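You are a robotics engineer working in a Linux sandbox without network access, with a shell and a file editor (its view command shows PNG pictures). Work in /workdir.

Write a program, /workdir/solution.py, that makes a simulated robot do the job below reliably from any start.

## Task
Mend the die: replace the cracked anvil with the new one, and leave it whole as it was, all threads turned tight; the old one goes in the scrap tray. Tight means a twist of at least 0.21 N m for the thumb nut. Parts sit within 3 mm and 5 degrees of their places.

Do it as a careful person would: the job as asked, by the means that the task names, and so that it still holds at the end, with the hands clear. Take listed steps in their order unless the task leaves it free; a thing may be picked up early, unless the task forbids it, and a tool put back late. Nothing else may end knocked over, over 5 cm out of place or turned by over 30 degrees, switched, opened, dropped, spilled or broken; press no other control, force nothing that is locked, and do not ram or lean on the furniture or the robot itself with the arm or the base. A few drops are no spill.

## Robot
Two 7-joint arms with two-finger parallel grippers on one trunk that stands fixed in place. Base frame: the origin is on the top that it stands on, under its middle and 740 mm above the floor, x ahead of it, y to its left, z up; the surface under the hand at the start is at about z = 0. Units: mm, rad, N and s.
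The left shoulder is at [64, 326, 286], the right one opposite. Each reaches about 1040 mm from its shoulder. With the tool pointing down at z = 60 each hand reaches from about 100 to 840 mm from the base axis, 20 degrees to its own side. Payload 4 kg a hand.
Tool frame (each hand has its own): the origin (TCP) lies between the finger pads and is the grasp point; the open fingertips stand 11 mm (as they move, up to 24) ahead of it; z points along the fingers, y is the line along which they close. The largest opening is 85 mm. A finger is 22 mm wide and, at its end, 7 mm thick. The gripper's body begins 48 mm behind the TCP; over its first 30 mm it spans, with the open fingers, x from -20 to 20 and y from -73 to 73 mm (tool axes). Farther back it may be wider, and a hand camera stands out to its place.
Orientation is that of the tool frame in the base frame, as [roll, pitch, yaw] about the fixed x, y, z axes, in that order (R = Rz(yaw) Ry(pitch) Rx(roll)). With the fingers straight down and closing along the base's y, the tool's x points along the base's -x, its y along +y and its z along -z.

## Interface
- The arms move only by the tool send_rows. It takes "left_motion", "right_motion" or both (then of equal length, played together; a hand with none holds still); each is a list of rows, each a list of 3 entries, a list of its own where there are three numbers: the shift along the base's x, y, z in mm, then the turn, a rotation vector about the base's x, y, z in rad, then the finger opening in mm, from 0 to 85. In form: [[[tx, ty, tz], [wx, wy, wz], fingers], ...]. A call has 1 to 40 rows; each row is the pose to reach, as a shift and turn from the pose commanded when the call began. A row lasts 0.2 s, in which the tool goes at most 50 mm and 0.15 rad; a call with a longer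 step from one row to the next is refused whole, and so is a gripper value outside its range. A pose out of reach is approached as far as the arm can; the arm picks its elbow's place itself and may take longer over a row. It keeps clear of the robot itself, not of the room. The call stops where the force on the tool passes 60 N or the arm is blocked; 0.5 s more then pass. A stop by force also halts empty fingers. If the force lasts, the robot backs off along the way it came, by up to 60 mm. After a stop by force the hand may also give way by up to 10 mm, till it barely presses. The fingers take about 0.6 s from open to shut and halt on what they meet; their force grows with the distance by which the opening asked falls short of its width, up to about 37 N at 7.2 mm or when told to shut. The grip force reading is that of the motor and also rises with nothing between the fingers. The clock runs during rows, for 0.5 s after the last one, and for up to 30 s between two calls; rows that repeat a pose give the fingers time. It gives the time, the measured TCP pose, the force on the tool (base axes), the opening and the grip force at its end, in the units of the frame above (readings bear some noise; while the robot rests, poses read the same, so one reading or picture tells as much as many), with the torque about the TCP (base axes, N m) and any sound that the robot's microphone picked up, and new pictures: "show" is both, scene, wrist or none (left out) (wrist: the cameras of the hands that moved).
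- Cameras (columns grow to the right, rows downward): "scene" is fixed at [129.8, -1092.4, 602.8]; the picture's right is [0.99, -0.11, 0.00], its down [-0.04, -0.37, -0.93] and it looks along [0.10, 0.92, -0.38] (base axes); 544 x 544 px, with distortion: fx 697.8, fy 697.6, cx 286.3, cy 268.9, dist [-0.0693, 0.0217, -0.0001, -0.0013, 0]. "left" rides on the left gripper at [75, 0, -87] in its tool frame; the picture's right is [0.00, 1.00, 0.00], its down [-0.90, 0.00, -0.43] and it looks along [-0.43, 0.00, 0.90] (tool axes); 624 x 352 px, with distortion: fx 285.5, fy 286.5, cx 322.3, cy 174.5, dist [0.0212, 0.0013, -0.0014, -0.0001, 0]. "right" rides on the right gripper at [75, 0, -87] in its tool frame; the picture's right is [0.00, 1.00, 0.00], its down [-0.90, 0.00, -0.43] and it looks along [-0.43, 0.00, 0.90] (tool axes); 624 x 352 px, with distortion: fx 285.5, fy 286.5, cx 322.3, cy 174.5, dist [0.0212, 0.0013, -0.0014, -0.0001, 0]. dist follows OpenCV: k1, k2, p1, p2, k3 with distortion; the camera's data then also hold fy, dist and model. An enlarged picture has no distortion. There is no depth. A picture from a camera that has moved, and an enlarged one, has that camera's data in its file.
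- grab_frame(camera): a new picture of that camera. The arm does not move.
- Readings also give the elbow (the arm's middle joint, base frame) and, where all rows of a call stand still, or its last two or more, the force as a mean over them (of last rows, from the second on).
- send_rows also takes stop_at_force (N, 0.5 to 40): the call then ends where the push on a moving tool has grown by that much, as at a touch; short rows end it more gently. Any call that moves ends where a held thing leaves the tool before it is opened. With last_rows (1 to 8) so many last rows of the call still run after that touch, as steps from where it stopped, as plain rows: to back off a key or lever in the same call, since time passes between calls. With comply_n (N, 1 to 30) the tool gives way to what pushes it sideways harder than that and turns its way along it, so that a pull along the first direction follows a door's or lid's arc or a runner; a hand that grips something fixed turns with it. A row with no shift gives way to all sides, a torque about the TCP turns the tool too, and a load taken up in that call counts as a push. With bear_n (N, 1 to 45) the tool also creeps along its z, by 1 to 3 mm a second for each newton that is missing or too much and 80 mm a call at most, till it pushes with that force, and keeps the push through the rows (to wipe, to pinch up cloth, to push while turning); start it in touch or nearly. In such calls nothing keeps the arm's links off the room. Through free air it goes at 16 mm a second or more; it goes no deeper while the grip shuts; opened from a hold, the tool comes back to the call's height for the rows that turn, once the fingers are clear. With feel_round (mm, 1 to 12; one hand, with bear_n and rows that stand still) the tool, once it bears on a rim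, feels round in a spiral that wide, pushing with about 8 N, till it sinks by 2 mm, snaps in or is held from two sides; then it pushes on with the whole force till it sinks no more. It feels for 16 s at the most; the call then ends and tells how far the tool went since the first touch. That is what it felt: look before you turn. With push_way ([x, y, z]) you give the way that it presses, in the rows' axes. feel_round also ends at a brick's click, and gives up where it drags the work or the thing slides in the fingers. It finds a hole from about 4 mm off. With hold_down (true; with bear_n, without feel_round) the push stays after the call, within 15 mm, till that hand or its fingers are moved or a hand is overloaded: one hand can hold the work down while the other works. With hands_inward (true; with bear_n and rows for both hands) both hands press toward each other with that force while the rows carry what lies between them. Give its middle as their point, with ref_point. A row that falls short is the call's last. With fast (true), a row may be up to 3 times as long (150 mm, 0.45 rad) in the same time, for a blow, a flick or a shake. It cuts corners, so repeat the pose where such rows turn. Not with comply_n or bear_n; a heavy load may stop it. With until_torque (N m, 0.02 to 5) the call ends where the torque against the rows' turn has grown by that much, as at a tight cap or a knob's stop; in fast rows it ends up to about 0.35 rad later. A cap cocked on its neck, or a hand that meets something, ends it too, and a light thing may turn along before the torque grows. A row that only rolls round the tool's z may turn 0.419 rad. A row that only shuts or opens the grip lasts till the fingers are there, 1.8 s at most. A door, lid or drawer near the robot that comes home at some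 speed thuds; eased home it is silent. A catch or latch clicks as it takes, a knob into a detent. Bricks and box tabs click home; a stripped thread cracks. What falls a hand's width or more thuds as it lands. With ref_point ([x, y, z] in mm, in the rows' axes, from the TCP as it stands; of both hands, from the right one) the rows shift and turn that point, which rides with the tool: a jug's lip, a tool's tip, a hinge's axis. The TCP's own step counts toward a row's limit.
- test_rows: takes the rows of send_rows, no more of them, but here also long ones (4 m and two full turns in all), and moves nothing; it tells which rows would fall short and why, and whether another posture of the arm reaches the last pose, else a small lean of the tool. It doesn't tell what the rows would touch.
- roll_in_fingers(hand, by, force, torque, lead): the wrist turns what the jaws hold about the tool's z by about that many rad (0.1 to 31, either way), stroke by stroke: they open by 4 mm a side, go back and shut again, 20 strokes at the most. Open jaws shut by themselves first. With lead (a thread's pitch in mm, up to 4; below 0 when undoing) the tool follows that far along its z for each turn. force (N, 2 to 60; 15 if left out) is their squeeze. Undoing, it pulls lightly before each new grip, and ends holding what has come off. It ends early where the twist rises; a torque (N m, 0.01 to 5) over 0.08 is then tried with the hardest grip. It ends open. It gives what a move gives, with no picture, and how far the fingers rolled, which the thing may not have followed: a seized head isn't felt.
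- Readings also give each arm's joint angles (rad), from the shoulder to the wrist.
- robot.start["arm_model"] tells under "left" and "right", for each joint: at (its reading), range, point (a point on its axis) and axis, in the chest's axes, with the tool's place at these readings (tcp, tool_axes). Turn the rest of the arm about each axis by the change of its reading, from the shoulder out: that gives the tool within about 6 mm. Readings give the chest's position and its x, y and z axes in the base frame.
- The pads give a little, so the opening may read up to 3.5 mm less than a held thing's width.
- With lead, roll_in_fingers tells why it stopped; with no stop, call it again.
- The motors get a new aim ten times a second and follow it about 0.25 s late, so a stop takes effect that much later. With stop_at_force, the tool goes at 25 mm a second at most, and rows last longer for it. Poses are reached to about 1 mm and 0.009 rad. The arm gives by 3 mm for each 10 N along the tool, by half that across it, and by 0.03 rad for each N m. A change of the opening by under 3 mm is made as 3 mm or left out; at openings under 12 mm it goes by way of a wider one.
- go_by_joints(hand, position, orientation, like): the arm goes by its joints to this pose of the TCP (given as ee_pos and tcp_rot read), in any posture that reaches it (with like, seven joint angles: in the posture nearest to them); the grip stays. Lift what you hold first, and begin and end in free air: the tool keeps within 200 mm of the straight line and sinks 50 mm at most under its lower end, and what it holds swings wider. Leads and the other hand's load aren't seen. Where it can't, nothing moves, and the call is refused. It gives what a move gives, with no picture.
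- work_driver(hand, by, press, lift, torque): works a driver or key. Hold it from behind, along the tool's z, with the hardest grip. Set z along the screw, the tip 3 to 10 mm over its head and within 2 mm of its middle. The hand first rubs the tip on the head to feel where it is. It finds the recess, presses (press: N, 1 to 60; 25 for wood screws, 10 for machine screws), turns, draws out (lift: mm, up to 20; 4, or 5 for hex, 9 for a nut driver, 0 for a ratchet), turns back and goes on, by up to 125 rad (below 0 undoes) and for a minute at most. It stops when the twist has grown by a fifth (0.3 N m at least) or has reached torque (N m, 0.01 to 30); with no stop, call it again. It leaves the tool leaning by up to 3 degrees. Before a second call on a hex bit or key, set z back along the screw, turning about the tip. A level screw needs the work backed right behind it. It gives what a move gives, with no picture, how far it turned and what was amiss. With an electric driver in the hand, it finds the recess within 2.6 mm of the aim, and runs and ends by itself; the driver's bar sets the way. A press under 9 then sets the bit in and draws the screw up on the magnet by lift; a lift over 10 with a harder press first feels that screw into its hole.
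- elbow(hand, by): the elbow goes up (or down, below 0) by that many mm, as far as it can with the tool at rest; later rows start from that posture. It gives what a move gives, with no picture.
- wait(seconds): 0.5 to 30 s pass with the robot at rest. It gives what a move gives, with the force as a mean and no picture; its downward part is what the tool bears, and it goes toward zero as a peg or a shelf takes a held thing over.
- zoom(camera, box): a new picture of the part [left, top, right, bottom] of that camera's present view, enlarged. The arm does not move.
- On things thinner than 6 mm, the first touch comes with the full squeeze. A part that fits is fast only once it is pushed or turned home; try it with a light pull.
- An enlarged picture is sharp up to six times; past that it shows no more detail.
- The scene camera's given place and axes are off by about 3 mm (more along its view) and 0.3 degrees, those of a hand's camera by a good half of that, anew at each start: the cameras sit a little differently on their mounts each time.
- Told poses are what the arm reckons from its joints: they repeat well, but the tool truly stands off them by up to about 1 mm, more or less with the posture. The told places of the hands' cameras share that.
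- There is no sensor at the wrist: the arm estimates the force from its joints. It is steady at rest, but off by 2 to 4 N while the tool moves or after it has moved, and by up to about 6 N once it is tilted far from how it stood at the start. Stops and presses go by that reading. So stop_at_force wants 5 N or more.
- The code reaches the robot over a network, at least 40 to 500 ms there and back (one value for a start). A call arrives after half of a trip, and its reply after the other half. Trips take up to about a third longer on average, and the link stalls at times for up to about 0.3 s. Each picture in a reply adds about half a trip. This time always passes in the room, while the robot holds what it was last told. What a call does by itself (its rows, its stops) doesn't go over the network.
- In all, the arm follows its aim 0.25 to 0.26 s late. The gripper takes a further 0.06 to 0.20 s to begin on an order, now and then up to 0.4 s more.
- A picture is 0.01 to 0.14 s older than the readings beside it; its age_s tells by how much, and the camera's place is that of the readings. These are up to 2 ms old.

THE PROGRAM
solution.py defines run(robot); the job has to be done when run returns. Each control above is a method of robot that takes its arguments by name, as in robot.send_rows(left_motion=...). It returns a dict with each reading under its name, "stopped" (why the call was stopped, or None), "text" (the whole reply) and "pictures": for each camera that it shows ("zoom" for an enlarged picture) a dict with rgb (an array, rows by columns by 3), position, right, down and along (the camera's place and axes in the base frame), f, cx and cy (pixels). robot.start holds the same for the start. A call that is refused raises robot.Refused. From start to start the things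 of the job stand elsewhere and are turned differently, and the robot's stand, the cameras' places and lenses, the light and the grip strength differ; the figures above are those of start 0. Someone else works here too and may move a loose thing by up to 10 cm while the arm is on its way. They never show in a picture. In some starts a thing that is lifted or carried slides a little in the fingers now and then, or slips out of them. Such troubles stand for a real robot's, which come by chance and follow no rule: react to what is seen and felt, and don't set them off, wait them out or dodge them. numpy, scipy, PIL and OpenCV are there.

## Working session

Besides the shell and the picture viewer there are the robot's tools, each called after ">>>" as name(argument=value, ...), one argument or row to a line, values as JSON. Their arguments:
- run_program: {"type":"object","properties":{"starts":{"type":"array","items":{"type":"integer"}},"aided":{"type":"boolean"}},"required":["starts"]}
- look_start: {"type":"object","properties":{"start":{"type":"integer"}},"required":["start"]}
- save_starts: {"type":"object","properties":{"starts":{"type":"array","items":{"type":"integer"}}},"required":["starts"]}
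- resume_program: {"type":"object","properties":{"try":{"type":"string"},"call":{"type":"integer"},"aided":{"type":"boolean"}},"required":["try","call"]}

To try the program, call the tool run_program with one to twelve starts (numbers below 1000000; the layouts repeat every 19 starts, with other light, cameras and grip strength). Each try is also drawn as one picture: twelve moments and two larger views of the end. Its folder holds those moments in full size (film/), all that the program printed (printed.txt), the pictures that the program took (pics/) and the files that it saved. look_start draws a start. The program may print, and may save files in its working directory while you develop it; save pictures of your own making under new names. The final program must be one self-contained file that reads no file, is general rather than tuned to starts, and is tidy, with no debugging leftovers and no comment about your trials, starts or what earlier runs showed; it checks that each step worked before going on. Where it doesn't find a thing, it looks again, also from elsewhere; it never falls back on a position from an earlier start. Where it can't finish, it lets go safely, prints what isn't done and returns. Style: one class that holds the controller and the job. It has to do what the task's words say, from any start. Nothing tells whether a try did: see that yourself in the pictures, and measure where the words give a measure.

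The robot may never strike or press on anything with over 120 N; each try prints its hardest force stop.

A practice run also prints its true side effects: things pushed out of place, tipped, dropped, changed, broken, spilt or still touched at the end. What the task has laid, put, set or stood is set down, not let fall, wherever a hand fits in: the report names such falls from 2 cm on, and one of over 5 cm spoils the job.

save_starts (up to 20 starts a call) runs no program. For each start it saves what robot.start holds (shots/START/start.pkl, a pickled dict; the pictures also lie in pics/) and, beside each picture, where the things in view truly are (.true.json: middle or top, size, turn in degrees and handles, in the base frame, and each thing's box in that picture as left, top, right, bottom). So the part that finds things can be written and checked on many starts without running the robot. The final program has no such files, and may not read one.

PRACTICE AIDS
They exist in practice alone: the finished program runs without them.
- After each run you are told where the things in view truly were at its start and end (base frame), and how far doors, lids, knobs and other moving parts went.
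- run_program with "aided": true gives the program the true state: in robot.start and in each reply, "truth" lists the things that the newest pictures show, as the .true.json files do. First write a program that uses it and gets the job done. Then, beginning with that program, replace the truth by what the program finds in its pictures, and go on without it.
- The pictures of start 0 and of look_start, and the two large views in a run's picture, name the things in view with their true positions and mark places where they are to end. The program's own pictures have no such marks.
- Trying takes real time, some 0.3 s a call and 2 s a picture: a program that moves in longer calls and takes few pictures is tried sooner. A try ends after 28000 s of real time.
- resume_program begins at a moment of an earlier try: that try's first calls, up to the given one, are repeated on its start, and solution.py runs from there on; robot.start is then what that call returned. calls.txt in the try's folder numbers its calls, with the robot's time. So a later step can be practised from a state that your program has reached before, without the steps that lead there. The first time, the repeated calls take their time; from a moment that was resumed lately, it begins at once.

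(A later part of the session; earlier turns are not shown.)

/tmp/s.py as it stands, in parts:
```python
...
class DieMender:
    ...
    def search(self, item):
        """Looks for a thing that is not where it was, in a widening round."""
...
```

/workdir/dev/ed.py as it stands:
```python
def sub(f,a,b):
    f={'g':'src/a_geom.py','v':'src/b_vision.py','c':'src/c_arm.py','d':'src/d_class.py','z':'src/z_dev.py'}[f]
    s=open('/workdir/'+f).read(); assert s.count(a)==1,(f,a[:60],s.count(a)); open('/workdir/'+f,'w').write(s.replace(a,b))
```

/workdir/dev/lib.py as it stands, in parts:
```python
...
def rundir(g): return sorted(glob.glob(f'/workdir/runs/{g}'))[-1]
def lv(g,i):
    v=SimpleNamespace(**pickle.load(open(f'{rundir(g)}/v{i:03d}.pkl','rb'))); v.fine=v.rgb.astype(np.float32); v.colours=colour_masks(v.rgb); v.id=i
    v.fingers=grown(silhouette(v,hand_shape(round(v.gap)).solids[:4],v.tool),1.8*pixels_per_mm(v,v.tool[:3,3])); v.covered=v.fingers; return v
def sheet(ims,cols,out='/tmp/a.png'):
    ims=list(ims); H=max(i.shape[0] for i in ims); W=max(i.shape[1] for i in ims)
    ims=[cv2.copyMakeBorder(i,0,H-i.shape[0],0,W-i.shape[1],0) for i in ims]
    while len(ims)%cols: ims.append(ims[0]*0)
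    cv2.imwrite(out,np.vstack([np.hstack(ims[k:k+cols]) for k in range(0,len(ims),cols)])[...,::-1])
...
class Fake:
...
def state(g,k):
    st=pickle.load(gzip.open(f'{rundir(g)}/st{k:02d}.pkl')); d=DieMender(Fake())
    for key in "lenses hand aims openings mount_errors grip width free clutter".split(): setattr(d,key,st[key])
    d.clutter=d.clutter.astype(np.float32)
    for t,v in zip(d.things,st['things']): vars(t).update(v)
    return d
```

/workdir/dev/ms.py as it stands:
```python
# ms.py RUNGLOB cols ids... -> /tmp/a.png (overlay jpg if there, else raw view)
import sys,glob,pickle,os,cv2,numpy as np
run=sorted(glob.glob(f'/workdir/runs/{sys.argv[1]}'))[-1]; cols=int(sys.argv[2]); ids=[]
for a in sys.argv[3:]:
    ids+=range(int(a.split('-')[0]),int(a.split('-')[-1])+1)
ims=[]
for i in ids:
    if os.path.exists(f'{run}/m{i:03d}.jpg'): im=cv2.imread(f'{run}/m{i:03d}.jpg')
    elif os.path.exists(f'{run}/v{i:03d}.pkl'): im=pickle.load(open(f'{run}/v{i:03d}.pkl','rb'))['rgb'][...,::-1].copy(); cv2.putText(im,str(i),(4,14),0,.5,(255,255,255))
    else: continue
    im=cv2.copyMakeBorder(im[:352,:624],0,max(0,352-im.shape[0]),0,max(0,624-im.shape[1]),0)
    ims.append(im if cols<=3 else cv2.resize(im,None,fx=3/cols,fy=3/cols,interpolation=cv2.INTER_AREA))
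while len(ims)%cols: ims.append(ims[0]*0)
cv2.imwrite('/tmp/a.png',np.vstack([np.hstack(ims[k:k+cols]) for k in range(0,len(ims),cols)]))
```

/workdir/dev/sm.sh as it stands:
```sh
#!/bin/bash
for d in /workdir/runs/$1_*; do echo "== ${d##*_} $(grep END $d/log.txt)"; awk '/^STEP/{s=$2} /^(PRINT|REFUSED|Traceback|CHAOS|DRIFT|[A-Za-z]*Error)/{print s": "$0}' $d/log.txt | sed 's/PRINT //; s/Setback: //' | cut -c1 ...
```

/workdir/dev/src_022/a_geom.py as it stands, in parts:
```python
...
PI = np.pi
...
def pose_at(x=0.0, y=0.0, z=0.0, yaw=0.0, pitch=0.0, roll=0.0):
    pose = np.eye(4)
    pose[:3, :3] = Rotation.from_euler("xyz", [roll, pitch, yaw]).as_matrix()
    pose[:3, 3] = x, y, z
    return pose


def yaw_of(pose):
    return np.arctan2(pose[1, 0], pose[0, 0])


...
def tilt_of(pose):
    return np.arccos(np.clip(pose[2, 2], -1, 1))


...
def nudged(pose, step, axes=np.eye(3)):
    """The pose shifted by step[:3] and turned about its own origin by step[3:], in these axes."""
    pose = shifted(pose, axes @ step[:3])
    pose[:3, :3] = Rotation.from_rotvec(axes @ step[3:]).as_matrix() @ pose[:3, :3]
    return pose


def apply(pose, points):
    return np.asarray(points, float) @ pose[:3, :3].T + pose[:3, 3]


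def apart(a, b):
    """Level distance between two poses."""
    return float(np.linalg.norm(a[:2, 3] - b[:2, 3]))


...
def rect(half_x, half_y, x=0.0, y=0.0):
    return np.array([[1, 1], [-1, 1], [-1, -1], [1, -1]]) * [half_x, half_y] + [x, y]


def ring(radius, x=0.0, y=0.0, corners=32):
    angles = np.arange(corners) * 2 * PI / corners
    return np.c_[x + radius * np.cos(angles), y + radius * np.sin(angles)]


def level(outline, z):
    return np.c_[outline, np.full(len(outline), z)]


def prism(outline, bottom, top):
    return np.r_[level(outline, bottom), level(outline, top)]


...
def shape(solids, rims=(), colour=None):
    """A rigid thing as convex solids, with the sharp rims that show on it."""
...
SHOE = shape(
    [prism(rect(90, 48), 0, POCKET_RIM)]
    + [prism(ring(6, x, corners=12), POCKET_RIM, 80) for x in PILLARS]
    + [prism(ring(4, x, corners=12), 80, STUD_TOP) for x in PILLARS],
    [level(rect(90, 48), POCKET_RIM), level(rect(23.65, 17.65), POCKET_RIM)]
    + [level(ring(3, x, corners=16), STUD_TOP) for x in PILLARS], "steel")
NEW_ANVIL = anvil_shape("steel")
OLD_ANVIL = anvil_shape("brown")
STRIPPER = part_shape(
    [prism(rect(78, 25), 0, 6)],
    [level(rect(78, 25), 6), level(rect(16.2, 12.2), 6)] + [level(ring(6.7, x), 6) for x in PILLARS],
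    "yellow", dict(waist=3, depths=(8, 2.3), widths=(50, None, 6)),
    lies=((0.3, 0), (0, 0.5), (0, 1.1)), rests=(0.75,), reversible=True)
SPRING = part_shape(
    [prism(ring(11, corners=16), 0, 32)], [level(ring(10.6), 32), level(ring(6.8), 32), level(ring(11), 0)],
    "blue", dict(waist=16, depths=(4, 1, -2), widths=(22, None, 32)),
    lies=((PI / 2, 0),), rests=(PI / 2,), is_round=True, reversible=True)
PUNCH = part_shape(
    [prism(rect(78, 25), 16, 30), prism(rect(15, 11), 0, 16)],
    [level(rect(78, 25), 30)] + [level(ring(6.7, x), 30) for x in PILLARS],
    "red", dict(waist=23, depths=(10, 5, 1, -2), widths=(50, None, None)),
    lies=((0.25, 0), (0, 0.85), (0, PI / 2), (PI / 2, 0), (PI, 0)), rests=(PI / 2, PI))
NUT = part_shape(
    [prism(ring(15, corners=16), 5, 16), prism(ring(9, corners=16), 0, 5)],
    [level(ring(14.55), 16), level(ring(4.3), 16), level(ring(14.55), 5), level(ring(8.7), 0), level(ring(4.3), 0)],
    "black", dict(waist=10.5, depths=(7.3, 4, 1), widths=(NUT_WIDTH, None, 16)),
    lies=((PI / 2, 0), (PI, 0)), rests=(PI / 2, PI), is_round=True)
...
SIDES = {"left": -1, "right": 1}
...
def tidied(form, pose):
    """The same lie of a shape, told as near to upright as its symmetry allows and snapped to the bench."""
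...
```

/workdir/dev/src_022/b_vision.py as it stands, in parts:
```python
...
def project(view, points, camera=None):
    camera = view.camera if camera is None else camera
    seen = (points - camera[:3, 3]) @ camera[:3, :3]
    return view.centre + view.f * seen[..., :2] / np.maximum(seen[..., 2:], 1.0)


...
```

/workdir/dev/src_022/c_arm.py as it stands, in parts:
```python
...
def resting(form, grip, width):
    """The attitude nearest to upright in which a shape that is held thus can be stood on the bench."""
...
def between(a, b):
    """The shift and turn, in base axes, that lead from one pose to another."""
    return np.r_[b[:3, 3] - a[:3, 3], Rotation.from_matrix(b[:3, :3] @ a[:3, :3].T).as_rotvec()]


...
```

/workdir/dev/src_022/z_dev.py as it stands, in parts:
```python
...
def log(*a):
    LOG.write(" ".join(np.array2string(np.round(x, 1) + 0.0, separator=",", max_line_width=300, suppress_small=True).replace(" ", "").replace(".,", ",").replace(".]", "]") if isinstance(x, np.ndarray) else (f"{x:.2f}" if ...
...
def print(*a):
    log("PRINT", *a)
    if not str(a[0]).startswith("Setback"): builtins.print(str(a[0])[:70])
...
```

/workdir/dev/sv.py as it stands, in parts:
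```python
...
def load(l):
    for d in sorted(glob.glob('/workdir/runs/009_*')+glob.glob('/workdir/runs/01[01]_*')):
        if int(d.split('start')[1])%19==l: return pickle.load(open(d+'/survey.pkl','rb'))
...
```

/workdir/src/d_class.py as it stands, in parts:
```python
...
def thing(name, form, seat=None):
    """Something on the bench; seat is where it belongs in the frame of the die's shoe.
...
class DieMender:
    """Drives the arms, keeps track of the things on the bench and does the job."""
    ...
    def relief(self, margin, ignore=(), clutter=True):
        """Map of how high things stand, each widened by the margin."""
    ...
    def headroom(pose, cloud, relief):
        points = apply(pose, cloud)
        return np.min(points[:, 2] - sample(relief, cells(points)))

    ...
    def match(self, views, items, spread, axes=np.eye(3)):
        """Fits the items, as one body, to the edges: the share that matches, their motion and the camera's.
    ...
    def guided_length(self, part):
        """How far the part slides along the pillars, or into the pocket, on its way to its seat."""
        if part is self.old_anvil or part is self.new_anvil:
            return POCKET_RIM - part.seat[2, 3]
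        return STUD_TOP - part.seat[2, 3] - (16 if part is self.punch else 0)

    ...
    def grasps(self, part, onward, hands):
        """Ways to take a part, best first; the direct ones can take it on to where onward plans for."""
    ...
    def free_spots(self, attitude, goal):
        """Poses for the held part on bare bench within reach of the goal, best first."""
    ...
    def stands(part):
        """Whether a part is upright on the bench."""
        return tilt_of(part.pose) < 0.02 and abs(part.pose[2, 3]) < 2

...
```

```bash
cd /workdir && N=22 W=110 dev/sm.sh 023
```

```text
== start41 END 1064.90 570 cpu 42
 7: CHAOS drop stripper plate [242.6,51.4,109.7,-79.5,0.4]
 7: the stripper plate slipped out of the fingers.
 8: CHAOS drop cracked anvil [242.4,50.8,44.6,-79.6,0]
 8: the cracked anvil slipped out of the fingers.
 16: CHAOS drop thumb nut 2 [253.8,-10.1,112.3,-102.2,0]
 21: The die is mended.
== start43 END 686.90 426 cpu 32
 3: CHAOS drop thumb nut 1 [248.7,211.8,47.6,-116.6,0.2]
 4: CHAOS drop punch plate [282.9,-88.2,55.3,-27,0.2]
 4: the punch plate slipped out of the fingers.
 8: CHAOS drop cracked anvil [152.4,130.5,45.4,-71.7,0.1]
 8: the cracked anvil slipped out of the fingers.
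 9 8: no hand can get at the cracked anvil.
 8: Not done: scrap the cracked anvil, put on the new anvil, put on the stripper plate, put on the spring 1, pu
== start46 END 653.90 301 cpu 23
 4: CHAOS drop punch plate [602.4,116.2,106,-78.4,0.2]
 4: the punch plate slipped out of the fingers.
 9 4: no hand can get at the punch plate.
 4: Not done: take off the punch plate, take off the spring 2, take off the spring 1, take off the stripper pla
== start50 END 1039.40 694 cpu 75
 6: CHAOS drop spring 1 [377.7,-246.4,123,49.1,0]
 6: the spring 1 slipped out of the fingers.
 7: CHAOS drop stripper plate [417.7,-200,109.5,48.8,0.2]
 7: the stripper plate slipped out of the fingers.
 11: CHAOS drop spring 1 [367.7,-376.8,30.9,102.3,0.2]
 11: the spring 1 slipped out of the fingers.
 13: CHAOS drop punch plate [417.9,-199.7,111.5,49.2,0.2]
 13: the punch plate slipped out of the fingers.
 9 13: no hand can get at the punch plate.
 13: Not done: put on the punch plate, put on the thumb nut 1, run down the thumb nut 1, put on the thumb nut 2
== start51 END 2577.90 1571 cpu 271
 2: CHAOS drop thumb nut 2 [622.5,-175,120.4,76.2,0.1]
 2: the thumb nut 2 slipped out of the fingers.
 9 2: the thumb nut 2 can't be stood on the bench.
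 2: Not done: take off the thumb nut 2, take off the thumb nut 1, take off the punch plate, take off the spring
== start54 END 1277.80 700 cpu 72
 3: CHAOS drop thumb nut 1 [551.6,-58.5,120.8,-70.6,0.2]
 3: the thumb nut 1 slipped out of the fingers.
 10: CHAOS drop stripper plate [415.8,67.9,17.6,19.4,0.1]
 10: the stripper plate slipped out of the fingers.
 11: CHAOS drop spring 1 [550.4,-58.3,120.6,-93.2,0.1]
 11: the spring 1 slipped out of the fingers.
 14: CHAOS drop thumb nut 1 [509,35.2,23.2,162.7,0.3]
 14: the thumb nut 1 slipped out of the fingers.
 21: The die is mended.
```

```bash
cd /workdir && f() { grep -vE '^#' runs/023_$1/log.txt | sed -n "/$2/,\$p" | cut -c1-200 | head -$3; echo; }; f start43 'CHAOS drop cracked' 9; f start46 'CHAOS drop punch' 9; f start50 'CHAOS drop punch' 9; f start51 'CHAOS drop thumb' 20
```

```text
CHAOS drop cracked anvil [152.4,130.5,45.4,-71.7,0.1]
PRINT Setback: the cracked anvil slipped out of the fingers.
CAND [44, 45, 46, 47] cracked anvil 0.89 [125.7,-27.6,17,-129.2,90] ['0.82/90', '0.79/90', '0.76/90', '0.75/180'] true[126,-26,17,-130,90] 1s
MEAS [48] die 1.00 [152.1,130.5,50.4,-71.8,0] true[152,131,50,-72,0]
MEAS [49] die 1.00 [152.1,129.1,48.5,-71.7,0] true[152,131,50,-72,0]
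MEAS [50] die 1.00 [153.3,130.7,48,-71.6,0] true[152,131,50,-72,0]
MEAS [51] die 1.00 [152,132,48.1,-71.7,0] true[152,131,50,-72,0]
MEAS [52] die 1.00 [150.9,130.5,48.2,-71.6,0] true[152,131,50,-72,0]
MEAS [49, 50, 51, 52] die 1.00 [152.1,130.6,50.5,-71.7,0] true[152,131,50,-72,0] mount [0.9,-0.2,-2.3] [-1.6,0.6,0]

CHAOS drop punch plate [602.4,116.2,106,-78.4,0.2]
PRINT Setback: the punch plate slipped out of the fingers.
CAND [18, 19, 20, 21] punch plate 0.80 [672,226.6,19.4,-68,55] ['0.76/126', '0.75/49', '0.70/124', '0.64/90'] true[672,227,20,112,57] 2s
MEAS [22] die 0.89 [601.7,116.4,50.4,-78.7,0] true[601,116,50,101,0]
CAND [23, 24, 25, 26] punch plate 0.90 [672.2,226.5,20.2,-67.8,56.6] ['0.85/123', '0.83/49', '0.66/90', '0.66/90'] true[672,227,20,112,57] 3s
INSP punch plate [672.3,226.4,20.5,-67.9,57] true[672,227,20,112,57]  0.92/57 0.92/123 0.92/49 0.17/90 0.23/90 0.21/0 0.52/180 0.19/14 0.17/14 0.16/49 0.92/55
GRASP punch plate 0 0s
GRASP punch plate 0 0s
PRINT Setback: no hand can get at the punch plate.

CHAOS drop punch plate [417.9,-199.7,111.5,49.2,0.2]
PRINT Setback: the punch plate slipped out of the fingers.
CAND [107, 108, 109, 110] punch plate 0.79 [417.6,-199.7,73.1,49.4,1.2] ['0.66/14', '0.66/14', '0.64/0', '0.61/49'] true[418,-200,71,49,0] 9s
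MEAS [111] die 0.99 [417.6,-200.1,50.3,49,0] true[418,-200,50,49,0]
CAND [112, 113, 114, 115] punch plate 0.82 [417.5,-199.9,71.9,49,0.1] ['0.68/14', '0.68/14', '0.66/49', '0.66/49'] true[418,-200,71,49,0] 11s
INSP punch plate [417.7,-199.4,18,49,0] true[418,-200,71,49,0]  0.98/0 0.51/14 0.50/14 0.19/49 0.19/49 0.32/0 0.48/14 0.38/14 0.98/0 0.32/14 0.99/0
GRASP punch plate 0 0s
GRASP punch plate 0 0s
PRINT Setback: no hand can get at the punch plate.

CHAOS drop thumb nut 2 [622.5,-175,120.4,76.2,0.1]
PRINT Setback: the thumb nut 2 slipped out of the fingers.
CAND [10, 11, 12, 13] thumb nut 2 0.70 [526.1,-206.2,8,29.1,180] ['0.69/90', '0.69/90', '0.68/97', '0.68/82'] true[623,-175,122,-67,0] 9s
MEAS [14] die 0.99 [607.7,-235.5,50.4,76.3,0] true[608,-235,50,76,0]
CAND [15, 16, 17, 18] thumb nut 2 0.84 [525.6,-205.7,8,60.4,180] ['0.79/0', '0.74/90', '0.74/90', '0.74/19'] true[623,-175,122,-67,0] 6s
INSP thumb nut 2 [525.3,-205.7,8.1,53.6,179.5] true[623,-175,122,-67,0]  0.58/180 0.61/0 0.21/90 0.23/90 0.44/19 0.26/90 0.17/90 0.25/90 0.19/92 0.30/90 0.58/180
GRASP thumb nut 2 38 right 20.75 29.50  lean 10 swing 170 0s
GRASP thumb nut 2 22 right 20.75 29.50  lean 10 swing 170 0s
CAND [20, 21, 22, 23] thumb nut 2 0.84 [499.7,-196.2,8,59.6,180] ['0.79/0', '0.74/90', '0.74/19', '0.74/90'] true[500,-196,8,10,180] 1s
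INSP thumb nut 2 [499.5,-195.9,8.1,52.8,179.7] true[500,-196,8,10,180]  0.59/180 0.60/0 0.21/90 0.41/19 0.22/90 0.22/90 0.28/90 0.25/90 0.21/91 0.27/91 0.61/180
GRASP thumb nut 2 60 right 20.77 29.50  lean 10 swing 170 0s
GRASP thumb nut 2 35 right 20.77 29.50  lean 10 swing 170 0s
CAND [25, 26, 27, 28] thumb nut 2 0.84 [500.6,-196.4,8,40.8,180] ['0.79/0', '0.74/90', '0.74/90', '0.74/17'] true[501,-196,8,10,180] 1s
INSP thumb nut 2 [500.5,-196.2,8.1,81.3,179.8] true[501,-196,8,10,180]  0.58/180 0.60/0 0.23/90 0.22/90 0.42/17 0.24/90 0.25/90 0.21/89 0.24/91 0.28/92 0.61/180
GRASP thumb nut 2 60 right 20.78 29.50  lean 10 swing 170 0s
GRASP thumb nut 2 35 right 20.78 29.50  lean 10 swing 170 0s
CAND [30, 31, 32, 33] thumb nut 2 0.84 [500.1,-197.1,8,60.7,180] ['0.79/0', '0.74/18', '0.74/90', '0.74/90'] true[500,-197,8,10,180] 2s
INSP thumb nut 2 [499.9,-196.9,8,157.5,179.9] true[500,-197,8,10,180]  0.58/180 0.60/0 0.45/18 0.26/90 0.22/90 0.24/90 0.21/90 0.28/89 0.25/90 0.26/90 0.60/180
GRASP thumb nut 2 65 right 20.80 29.50  lean 10 swing 170 0s
GRASP thumb nut 2 36 right 20.80 29.50  lean 10 swing 170 0s
```

```bash
cd /workdir && python -c "import mujoco" 2>&1 | tail -1; python -c "import pybullet" 2>&1 | tail -1; python - <<'E'
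import glob,re
for d in sorted(glob.glob('runs/01[4-9]_*')+glob.glob('runs/02[0-3]_*')):
    try: L=open(d+'/log.txt').read().split('\n')
    except: continue
    lift=None
    for i,l in enumerate(L):
        m=re.match(r'# \d+ t(\d+) [lr] +\d+ 30 (\[[^]]*\])',l)
        if m: lift=(int(m[1]),m[2])
        if 'slipped out' in l and not any('CHAOS' in x for x in L[i-4:i]):
            p=[x for x in L[i-3:i] if x.startswith('#')][-1]; m=re.match(r'# \d+ t(\d+) [lr] +(\d+) (\d*) (\[[^]]*\])',p)
            n=next((x for x in L[i:] if x.startswith('INSP')),''); t=re.search(r'true\[[^]]*\]',n)
            print(d[5:],l[19:32],'lift',lift,'at',m and (m[1],m[2],m[3],m[4]),t and t[0])
E
```

```text
ModuleNotFoundError: No module named 'pybullet'Traceback (most recent call last):
  File "<stdin>", line 10, in <module>
IndexError: list index out of range
```

```bash
cd /workdir && python -c "import mujoco; print(mujoco.__version__)"; python - <<'E'
import glob,re
for d in sorted(glob.glob('runs/01[8-9]_*')+glob.glob('runs/02[0-3]_*')):
    try: L=open(d+'/log.txt').read().split('\n')
    except: continue
    lift=None
    for i,l in enumerate(L):
        m=re.match(r'# \d+ t(\d+) [lr] +\d+ 30 (\[[^]]*\])',l)
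        if m: lift=(int(m[1]),m[2])
        if 'slipped out' in l and not any('CHAOS' in x for x in L[i-4:i]):
            p=([x for x in L[i-3:i] if x.startswith('#')] or [''])[-1]; m=re.match(r'# \d+ t(\d+) [lr] +(\d+) (\d*) (\[[^]]*\])',p)
            n=next((x for x in L[i:] if x.startswith('INSP')),''); t=re.search(r'true\[[^]]*\]',n)
            print(d[5:],l[19:32],'lift',*lift,'at',*(m.groups() if m else ()),t and t[0])
E
```

```text
3.10.0
020_start17 new anvil sli lift 632 [712.8,-247.6,46.1,-45.6,0.6] at 632 4 30 [712.8,-247.6,46.1,-45.6,0.6] true[713,-248,14,135,0]
021_start1 new anvil sli lift 460 [585.8,-245.6,45.1,-8.2,0.3] at 466 3  [543.6,-39.8,64.9,66.9,0.4] true[540,-40,30,67,0]
021_start2 stripper plat lift 390 [280.9,-16.9,128.5,-128.2,0.2] at 394 17  [204.5,-248.1,69.1,-41.2,0.1] true[213,-232,3,-48,0]
021_start2 cracked anvil lift 705 [-28.9,-231.4,41.9,135.9,0.1] at 706 24  [-16.5,-221.2,65.7,154.3,0.2] true[-28,-235,14,-43,0]
021_start2 cracked anvil lift 834 [-27.3,-232.3,42.9,135.2,0.3] at 834 4 30 [-27.3,-232.3,42.9,135.2,0.3] None
022_start1 stripper plat lift 390 [540.5,-39.9,103.8,67,0.2] at 390 15 30 [540.5,-39.9,103.8,67,0.2] true[540,-40,37,67,0]
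022_start1 stripper plat lift 453 [539.8,-40,127.6,66.6,0] at 453 15 30 [539.8,-40,127.6,66.6,0] true[540,-40,37,67,0]
022_start1 stripper plat lift 594 [379.7,163.4,35.8,67.1,0] at 602 14 12 [539.5,-39.7,94.5,67.1,0.1] true[540,-41,37,67,0]
022_start1 spring 1 slip lift 690 [451.9,-159.7,51.6,37.4,0.1] at 692 7  [503.4,-110.4,149,37.4,0.2] true[458,-121,10,59,90]
022_start1 spring 1 slip lift 849 [430.5,-166.2,44.3,-31.1,40.1] at 849 4 30 [430.5,-166.2,44.3,-31.1,40.1] true[445,-174,10,58,90]
022_start2 punch plate s lift 620 [282.3,-16.3,127.3,-129.1,1] at 623 17  [344.3,-136.1,100.4,-64.6,0.4] true[327,-125,17,-77,7]
```

```bash
cd /workdir && grep -n -A12 'INSP cracked' runs/023_start43/log.txt | cut -c1-170 | head -16; python dev/ms.py 023_start43 2 44 45 46 47
```

```text
254:INSP cracked anvil [125.9,-26.6,17.1,-130.6,89.9] true[126,-26,17,-130,90]  0.63/90 0.33/105 0.23/90 0.37/90 0.26/180 0.34/91 0.17/90 0.19/90 0.35/176 0.17/0 0.64/90
255-GRASP cracked anvil 0 0s
256-GRASP cracked anvil 0 0s
257-PRINT Setback: no hand can get at the cracked anvil.
258-# 289 t524 l  1  [112.6,-19.1,119.5,148.7,0] F [0.2,-0.5,-0.2] g 85.20
259-# 290 t526 l  6 20 [112.4,-19.7,149.4,148.7,0.1] F [-0.6,-0.6,-1.5] g 85.20
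260-# 292 t528 l  8  [53,19.9,220,147,0.2] F [0,-0.7,-1.1] g 85.20
261-# 295 t532 l  17  [69.5,-76.2,220.1,-127.3,0.2] F [0.1,0.3,-0.4] g 85.20
262-# 298 t537 l  17  [170.9,-60.9,220.3,-35.8,0.1] F [0.3,-0.6,-0.2] g 85.20
263-# 301 t541 l  16  [157.8,35.5,219.5,50.3,0.1] F [-0.7,-1.5,-0.3] g 85.20
264-# 304 t543 l  7  [154.4,134.5,181.1,56.6,0.1] F [-0.6,-1.4,-0.2] g 85.20
265-MEAS [61] die 0.98 [152.1,130.6,50.5,-71.6,0] true[152,131,50,-72,0]
266-GRASP cracked anvil 0 0s
```

View /tmp/a.png

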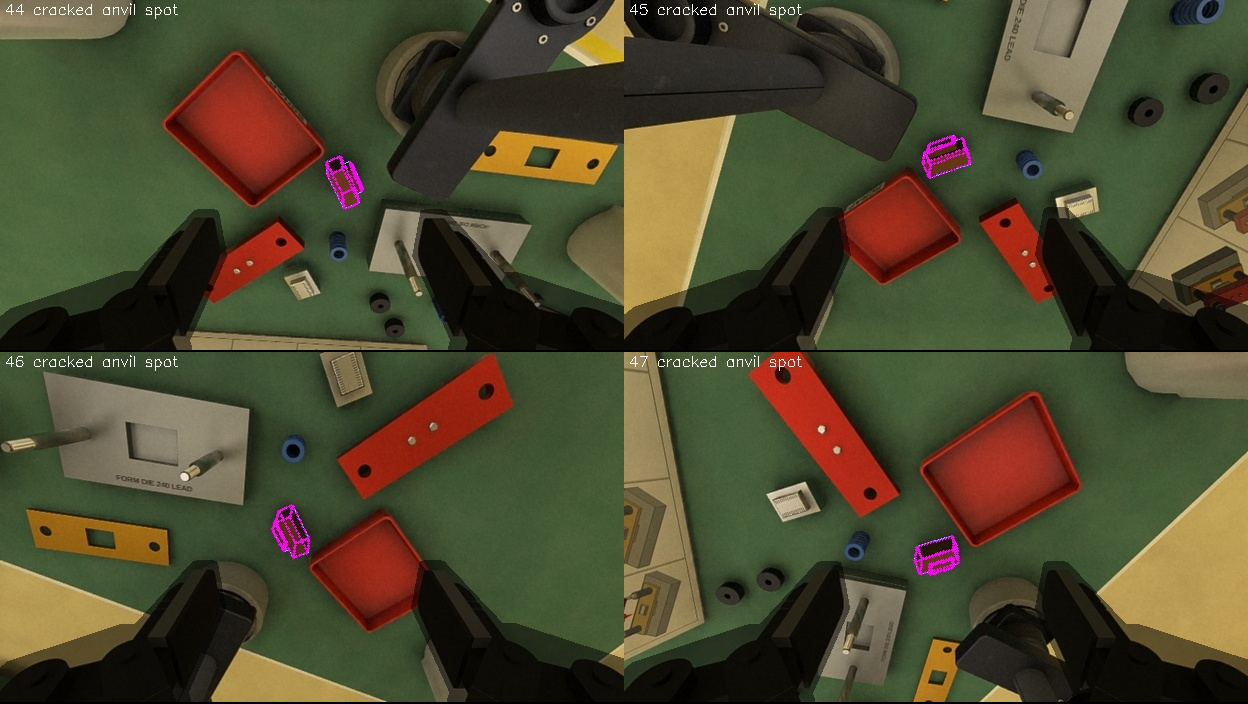

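```bash
cd /workdir/dev && python - <<'E'
from lib import *
a=[lv('023_start46',i).rgb for i in (23,24,25,26)]+[lv('023_start51',i).rgb for i in (15,16)]
sheet([cv2.resize(x,(520,293)) for x in a],2)
E
```

```text
(no output)
```

View /tmp/a.png

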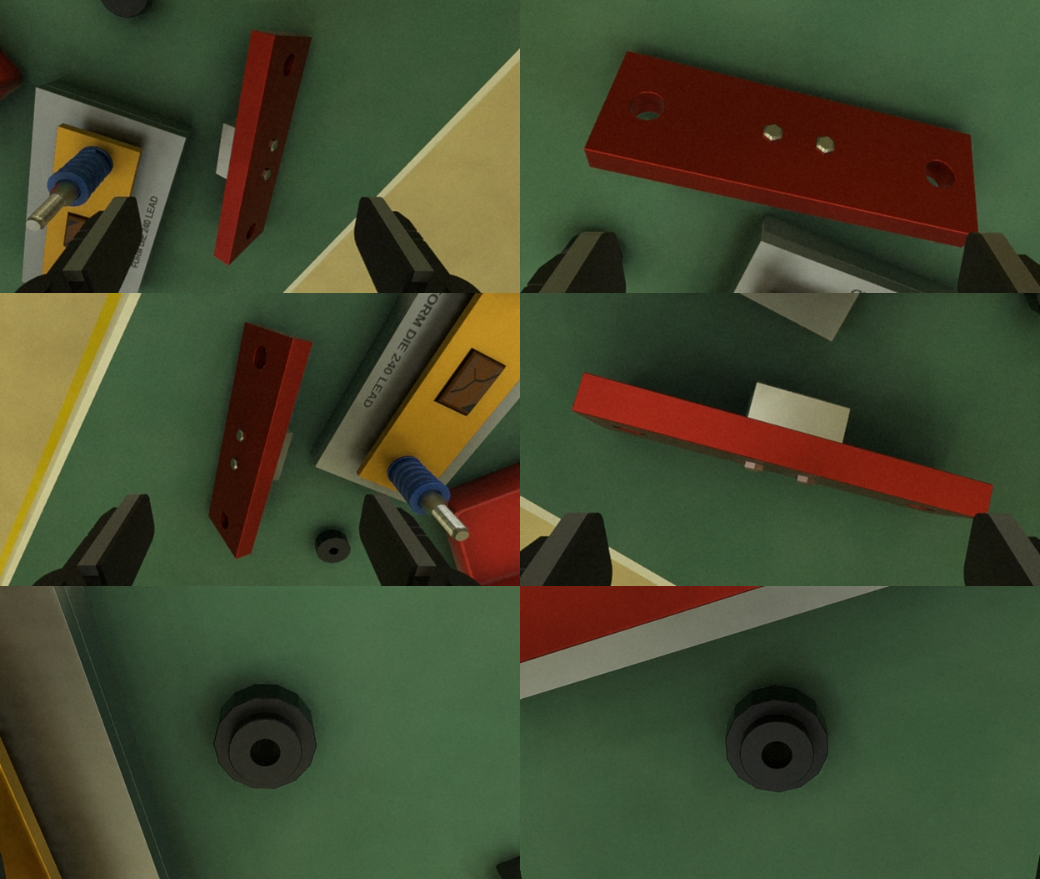

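```bash
cd /workdir/dev && cat > m2.py <<'E'
from lib import *
d=DieMender(Fake())
def sc(views,form,pose,spread=(2,2,2,.04,.04,.04)):
    p=thing('x',form); p.pose=pose; d.things=[p]
    s,m,_=d.match(views,[p],spread); return s,m@pose
V=[lv('023_start51',i) for i in (15,16,17,18)]
P=pose_at(525.3,-205.7,16,0,0,PI)
for r in (9,9.5,10,10.5,11):
    f=shape([prism(ring(15,corners=16),5,16),prism(ring(r,corners=16),0,5)],[level(ring(r),0),level(ring(4.3),0)]); print('boss',r,round(sc(V,f,P,(2,2,.1,0,0,0))[0],2))
for r in (3.7,4,4.3,4.6):
    f=shape([prism(ring(15,corners=16),5,16),prism(ring(10,corners=16),0,5)],[level(ring(r),0)]); print('bore',r,round(sc(V,f,P,(2,2,.1,0,0,0))[0],2))
for z in (4,5,6):
  for r in (14.3,14.55,14.85):
    f=shape([prism(ring(15,corners=16),z,16),prism(ring(10,corners=16),0,z)],[level(ring(r),z)]); print('knurl',z,r,round(sc(V,f,P,(2,2,.1,0,0,0))[0],2),end='; ')
print()
V=[lv('023_start46',i) for i in (23,24,25,26)]
P=pickle.load(open(rundir('023_start46')+'/v031.pkl','rb'))['poses']['punch plate']
s,P=sc(V,PUNCH,P); print(s,P[:3,3],np.degrees(tilt_of(P)))
ims=[]
for v in V[::3]:
    im=cv2.resize(v.rgb,None,fx=2,fy=2)
    for (hx,hy),c in(((15,11),(0,255,255)),((18,14),(255,0,255))):
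        q=project(v,apply(P,prism(rect(hx,hy),0,16)))*2+.5
        for a,b in[(0,1),(1,2),(2,3),(3,0),(0,4),(1,5),(2,6),(3,7)]: cv2.line(im,tuple(np.int32(q[a]*8)),tuple(np.int32(q[b]*8)),c,1,cv2.LINE_AA,3)
    c=q.mean(0).astype(int); ims.append(im[max(0,c[1]-170):c[1]+170,max(0,c[0]-230):c[0]+230])
sheet(ims,2)
E
python m2.py
```

```text
boss 9 0.39
boss 9.5 0.41
boss 10 0.66
boss 10.5 0.73
boss 11 0.49
bore 3.7 0.33
bore 4 0.41
bore 4.3 0.73
bore 4.6 0.48
knurl 4 14.3 0.49; knurl 4 14.55 0.8; knurl 4 14.85 0.68; knurl 5 14.3 0.49; knurl 5 14.55 0.66; knurl 5 14.85 0.67; knurl 6 14.3 0.46; knurl 6 14.55 0.42; knurl 6 14.85 0.36; 
0.9201451905626135 [660.62461435 221.63762764  12.64700326] 56.9725540350568
```

View /tmp/a.png

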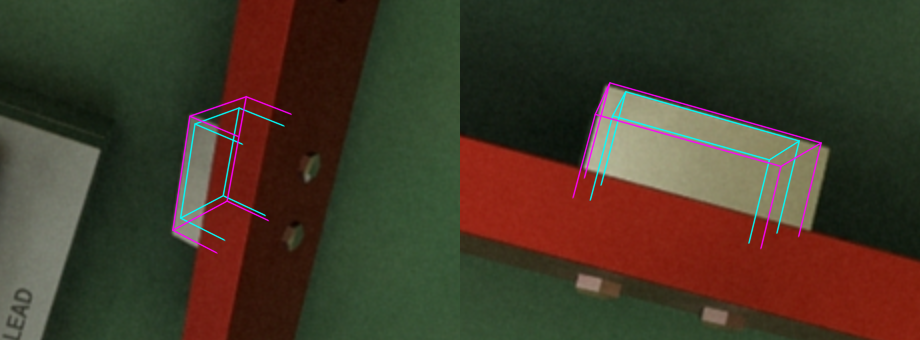

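```bash
cd /workdir && python - <<'E'
exec(open('dev/ed.py').read())
sub('g','prism(rect(15, 11), 0, 16)]','prism(rect(19, 15), 0, 16)]')
sub('g','lies=((0.25, 0), (0, 0.85), (0, PI / 2)','lies=((0.25, 0), (0, 1.0), (0, PI / 2)')
sub('g','[prism(ring(15, corners=16), 5, 16), prism(ring(9, corners=16), 0, 5)]','[prism(ring(15, corners=16), 4, 16), prism(ring(10.4, corners=16), 0, 4)]')
sub('g','level(ring(14.55), 5), level(ring(8.7), 0)','level(ring(14.55), 4), level(ring(10.35), 0)')
E
cat > dev/drop.py <<'E'
from lib import *
import mujoco
def box(hx,hy,z0,z1,x=0,y=0,yaw=0): return f'<geom type="box" size="{hx/1e3} {hy/1e3} {(z1-z0)/2e3}" pos="{x/1e3} {y/1e3} {(z0+z1)/2e3}" euler="0 0 {yaw}"/>'
def cyl(r,z0,z1,x=0): return f'<geom type="cylinder" size="{r/1e3} {(z1-z0)/2e3}" pos="{x/1e3} 0 {(z0+z1)/2e3}"/>'
def tube(ri,ro,z0,z1,n=16): return ''.join(box((ro-ri)/2,ro*np.tan(PI/n),z0,z1,(ri+ro)/2*np.cos(a),(ri+ro)/2*np.sin(a),a) for a in np.arange(n)*2*PI/n)
def plate(z0,z1,win):
    g=''.join(box(78,(25-12.2)/2,z0,z1,0,s*(25+12.2)/2)+box(4.65,12.2,z0,z1,s*73.35)+box((55.3-16.2)/2,12.2,z0,z1,s*(55.3+16.2)/2)+box(6.7,2.75,z0,z1,s*62,9.45)+box(6.7,2.75,z0,z1,s*62,-9.45) for s in(-1,1))
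    return g+('' if win else box(16.2,12.2,z0,z1))
def geoms(t):
    s=t.shape
    if s is SHOE: return box(90,48,0,16)+''.join(box(90,15.17,16,24,0,k*32.83)+box(33.17,17.65,16,24,k*56.83)+cyl(6,24,80,k*62)+cyl(4,80,101,k*62) for k in(-1,1))
    if s is STRIPPER: return plate(0,6,1)
    if s is PUNCH: return plate(16,30,0)+box(19,15,0,16)
    if s is SPRING: return tube(7,11,0,32)
    if s is NUT: return tube(4.3,14.7,4,16)+tube(4.3,10.4,0,4,8)
    if s in (NEW_ANVIL,OLD_ANVIL) if False else (s is NEW_ANVIL or s is OLD_ANVIL): return box(23,17,0,18)+box(14.5,10.5,18,27)
    out=''
    for c in s.solids:
        k=len(MESH); MESH.append(f'<mesh name="m{k}" vertex="{" ".join(f"{v/1e3:.5f}" for v in c.ravel())}"/>'); out+=f'<geom type="mesh" mesh="m{k}"/>'
    return out
def pq(p):
    q=Rotation.from_matrix(p[:3,:3]).as_quat(); return np.r_[p[:3,3]/1e3,q[3],q[:3]]
def model(d,part,mu=0.6,extra=''):
    global MESH; MESH=[]
    B=''.join('<body pos="%f %f %f" quat="%f %f %f %f">'%tuple(pq(t.pose))+geoms(t)+'</body>' for t in d.things if t is not part and t.pose is not None)
    B+='<body name="p"><freejoint/>'+geoms(part)+'</body>'+extra
    return mujoco.MjModel.from_xml_string(f'<mujoco><compiler angle="radian"/><option timestep="0.001" cone="elliptic"/><default><geom density="3000" friction="{mu} 0.002 0.00015" condim="6" solref="0.005 0.8"/></default><asset>{"".join(MESH)}</asset><worldbody><geom type="plane" size="3 3 .1"/>{B}</worldbody></mujoco>')
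def pose_of(x):
    p=np.eye(4); p[:3,3]=x.qpos[:3]*1e3; p[:3,:3]=Rotation.from_quat(np.r_[x.qpos[4:7],x.qpos[3]]).as_matrix(); return p
ORDER={2:'thumb nut 2',3:'thumb nut 1',4:'punch plate',5:'spring 2',6:'spring 1',7:'stripper plate',8:'cracked anvil',9:'new anvil',10:'stripper plate',11:'spring 1',12:'spring 2',13:'punch plate',14:'thumb nut 1',16:'thumb nut 2'}
def named(d,n): return next(t for t in d.things if t.name==n)
if __name__=='__main__':
    rng=np.random.default_rng(0); out=[]
    runs=[r.split('/')[-1] for r in sorted(glob.glob('/workdir/runs/02[0-3]_*')) if glob.glob(r+'/st17.pkl')]
    print(len(runs))
    for r in runs:
        for k,n in ORDER.items():
            d=state(r,k); e=state(r,k+1); part=named(d,n); a,b=part.pose,named(e,n).pose
            if a is None or b is None: continue
            m=model(d,part); x=mujoco.MjData(m); rel=d.relief(12,[part])
            def top(p,on): return max(p[2,3]+(d.guided_length(part)+8 if on else 20),0)
            za,zb=top(a,part.on_die),top(b,named(e,n).on_die)+(20 if k<9 else 0)
            for j in range(4):
                t=rng.uniform(0,1); s=between(a,b); s[3:5]=0
                if part.shape.round or abs(s[5])>1.6: s[5]=0
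                p=nudged(a,s*t); p[2,3]=za+(zb-za)*t; p[2,3]+=max(0,10-d.headroom(p,part.shape.cloud,rel))
                mujoco.mj_resetData(m,x); x.qpos[:]=pq(p); v=np.r_[s[:2],zb-za]; x.qvel[:3]=v/np.linalg.norm(v)*0.15; x.qvel[3:]=rng.normal(0,1.5,3)
                for _ in range(40):
                    mujoco.mj_step(m,x,200)
                    if np.abs(x.qvel).max()<0.01: break
                out.append((r,k,n,p,pose_of(x)))
    pickle.dump(out,open('/workdir/dev/drops.pkl','wb')); print(len(out))
E
cd dev && time timeout 570 python drop.py
```

```text
15
836
real	0m20.778s
user	0m38.456s
sys	0m0.440s
```

```bash
cd /workdir/dev && cat > cov.py <<'E'
from drop import *
from collections import Counter
from multiprocessing import Pool
def setup(e):
    r,k,n,p0,p=e; d=state(r,k); part=named(d,n); part.undisturbed=False
    for t in d.things: vars(t).setdefault('fell',False)
    part.pose=tidied(part.shape,p); d.clutter[d.relief(4,clutter=False)>0]=0
    o=np.linalg.inv(d.shoe.pose@part.seat)@part.pose
    part.on_die=bool(apart(o,np.eye(4))<2.5 and tilt_of(o)<0.08 and (part.shape.round or abs(np.sin(yaw_of(o)))<0.06) and -2.5<o[2,3]<d.guided_length(part)-2)
    return d,part,(None if k<8 else d.at_tray if k==8 else d.at_seat)
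def chain(e):
    d,part,onward=setup(e); tr=[]
    if np.linalg.norm(part.pose[:2,3]-e[3][:2,3])>350: return 'far',tr
    for it in range(6):
        low=apply(part.pose,part.shape.corners)[:,2].min(); tr.append(f"{np.degrees(tilt_of(part.pose)):.0f}@{low:.0f}")
        if onward is None and not part.on_die and d.stands(part): return 'ok',tr
        g=d.grasps(part,onward,SIDES)
        if not g: return 'nograsp',tr
        c=g[0]
        if c.direct: return 'ok',tr
        d.hand=c.hand; d.held=part; d.grip=np.linalg.inv(c.hold.tool); d.width=c.hold.width; d.aims[c.hand]=part.pose@c.hold.tool; part.on_die=False
        att=resting(part.shape,d.grip,round(d.width))
        s=d.free_spots(att,d.shoe.pose[:3,3]); d.held=None
        if not s: return 'nospot',tr
        part.pose=tidied(part.shape,s[0])
    return 'loop',tr
if __name__=='__main__':
    D=pickle.load(open('drops.pkl','rb'))
    idx=[i for i,e in enumerate(D) if len(sys.argv)<2 or any(a in e[2] for a in sys.argv[1:])]
    with Pool(2) as P: R=P.map(chain,[D[i] for i in idx],4)
    pickle.dump(dict(zip(idx,R)),open('cov.pkl','wb'))
    for n in sorted({D[i][2].rstrip(' 12') for i in idx}):
        S=[(i,r) for i,r in zip(idx,R) if D[i][2].startswith(n)]
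        print(n,len(S),dict(Counter(r[0] for _,r in S)),'steps',dict(Counter(len(r[1]) for _,r in S if r[0]=='ok')))
        print('   ',' '.join(f"{i}:{r[0][:3]}:{'>'.join(r[1][:2])}" for i,r in S if r[0] not in('ok','far'))[:700])
E
export OMP_NUM_THREADS=1 OPENBLAS_NUM_THREADS=1; time timeout 570 python cov.py
```

```text
cracked anvil 60 {'nograsp': 3, 'ok': 55, 'loop': 2} steps {5: 1, 1: 32, 3: 11, 2: 11}
    24:nog:0@4 82:nog:90@4 189:loo:90@4>90@0 638:nog:0@0 695:loo:90@0>90@0
new anvil 60 {'ok': 53, 'loop': 5, 'nograsp': 2} steps {2: 15, 1: 30, 3: 8}
    192:loo:180@0>90@0 474:nog:0@0 529:loo:180@0>90@0 753:nog:0@0 754:loo:180@0>90@0 809:loo:180@0>90@0 810:loo:90@0>90@0
punch plate 120 {'ok': 86, 'nograsp': 27, 'loop': 7} steps {2: 9, 1: 60, 3: 13, 4: 3, 6: 1}
    9:nog:90@0 44:nog:59@40 64:nog:58@0 66:nog:75@70 103:nog:55@0 120:nog:58@0 157:nog:58@0 173:nog:58@0 208:nog:58@0 230:nog:58@0 264:loo:180@0>90@0 265:nog:13@0 266:loo:180@0>90@0 320:nog:58@0 323:nog:180@0 340:nog:58@0 341:nog:180@0 377:nog:0@0 398:nog:90@40 435:loo:180@0>90@0 491:nog:153@0 508:loo:180@0>90@0 509:nog:144@0 510:nog:180@0 545:nog:148@0 603:nog:58@0 657:loo:180@0>90@0 658:loo:180@0>90@0 677:nog:58@0 678:nog:58@0 735:loo:149@0>180@0 769:nog:58@0 770:nog:90@0 824:nog:58@0
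spring 240 {'ok': 181, 'nograsp': 7, 'loop': 52} steps {3: 42, 2: 33, 1: 93, 5: 4, 4: 7, 6: 2}
    13:nog:90@0 42:loo:90@0>90@0 69:loo:90@0>90@0 70:loo:90@0>90@0 71:loo:90@40>90@0 74:loo:90@0>90@0 95:nog:0@0 96:loo:90@0>0@0 98:loo:90@0>90@0 99:loo:90@0>90@0 127:loo:90@0>90@0 128:loo:90@0>90@0 131:loo:90@0>90@0 149:loo:90@0>90@0 150:loo:90@0>90@0 153:loo:90@0>90@0 180:loo:90@0>90@0 232:loo:90@0>90@0 233:loo:90@0>90@0 257:nog:0@0 262:loo:90@0>90@0 345:loo:90@0>90@0 351:loo:90@0>90@0 372:loo:90@0>90@0 424:loo:90@0>90@0 425:loo:90@0>90@0 428:nog:90@0 459:loo:90@0>90@0 460:nog:90@0 461:nog:90@0 463:loo:90@0>90@0 484:loo:90@0>90@0 513:loo:90@0>90@0 514:loo:90@0>90@0 515:loo:90@0>90@0 517:loo:90@0>90@0 536:nog:0@0 539:loo:90@0>90@0 540:loo:90@0>90@0 541:loo:90@0>90@0 543:loo:90@0>90@0 568:loo:90
stripper plate 120 {'ok': 62, 'nograsp': 57, 'nospot': 1} steps {2: 17, 1: 44, 3: 1}
    32:nog:30@0 33:nog:20@0 35:nog:21@0 77:nog:45@0 79:nog:18@14 88:nog:18@20 91:nog:9@0 133:nog:37@0 134:nog:7@16 144:nog:51@0 145:nog:6@24 146:nog:45@0 147:nog:27@11 185:nog:37@0 186:nog:40@0 197:nog:48@0 243:nog:35@0 253:nog:18@0 298:nog:30@0 299:nog:36@0 308:nog:0@0 310:nog:30@0 352:nog:32@0 353:nog:40@0 354:nog:22@0 355:nog:0@24 364:nog:18@19 366:nog:0@0 367:nog:59@0 411:nog:36@0 420:nog:11@0 422:nog:32@0 465:nog:30@0 477:nog:44@0 523:nog:43@0 532:nog:26@0 534:nog:43@0 535:nog:32@0 576:nog:35@0 578:nog:42@0 579:nog:30@0 588:nog:35@0 589:nog:37@0 591:nog:40@0 633:nog:13@0 634:nog:21@0 644:nog:17@0 645:nog:9@0 689:nog:27@17 691:nog:26@0 701:nog:37@0 756:nog:7@16 757:nog:43@0 759:nog:65@24 800
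thumb nut 236 {'ok': 167, 'loop': 57, 'nograsp': 12} steps {1: 148, 2: 19}
    5:loo:180@0>180@0 48:loo:180@0>180@0 49:loo:180@0>180@0 52:loo:180@0>180@0 55:loo:180@0>180@0 56:nog:90@0 105:loo:180@0>180@0 106:loo:180@0>180@0 107:loo:180@0>180@0 108:loo:90@0>0@0 109:loo:180@0>180@0 114:loo:180@0>180@0 115:loo:180@0>180@0 116:loo:180@0>180@0 161:loo:180@86>180@0 167:loo:180@0>180@0 212:loo:180@0>180@0 215:loo:180@0>180@0 216:nog:44@24 217:nog:0@0 218:loo:180@0>180@0 222:loo:180@0>180@0 224:loo:180@0>180@0 225:nog:90@0 227:loo:180@0>180@0 269:nog:43@0 270:loo:180@0>180@0 273:loo:180@0>180@0 279:loo:180@0>180@0 331:loo:180@0>180@0 335:loo:180@0>180@0 382:loo:180@0>180@0 388:loo:180@0>180@0 391:loo:180@0>180@0 438:nog:180@0 440:loo:180@0>180@0 442:loo:180@0>180@0 493:loo:18
real	4m14.827s
user	8m21.476s
sys	0m0.434s
```

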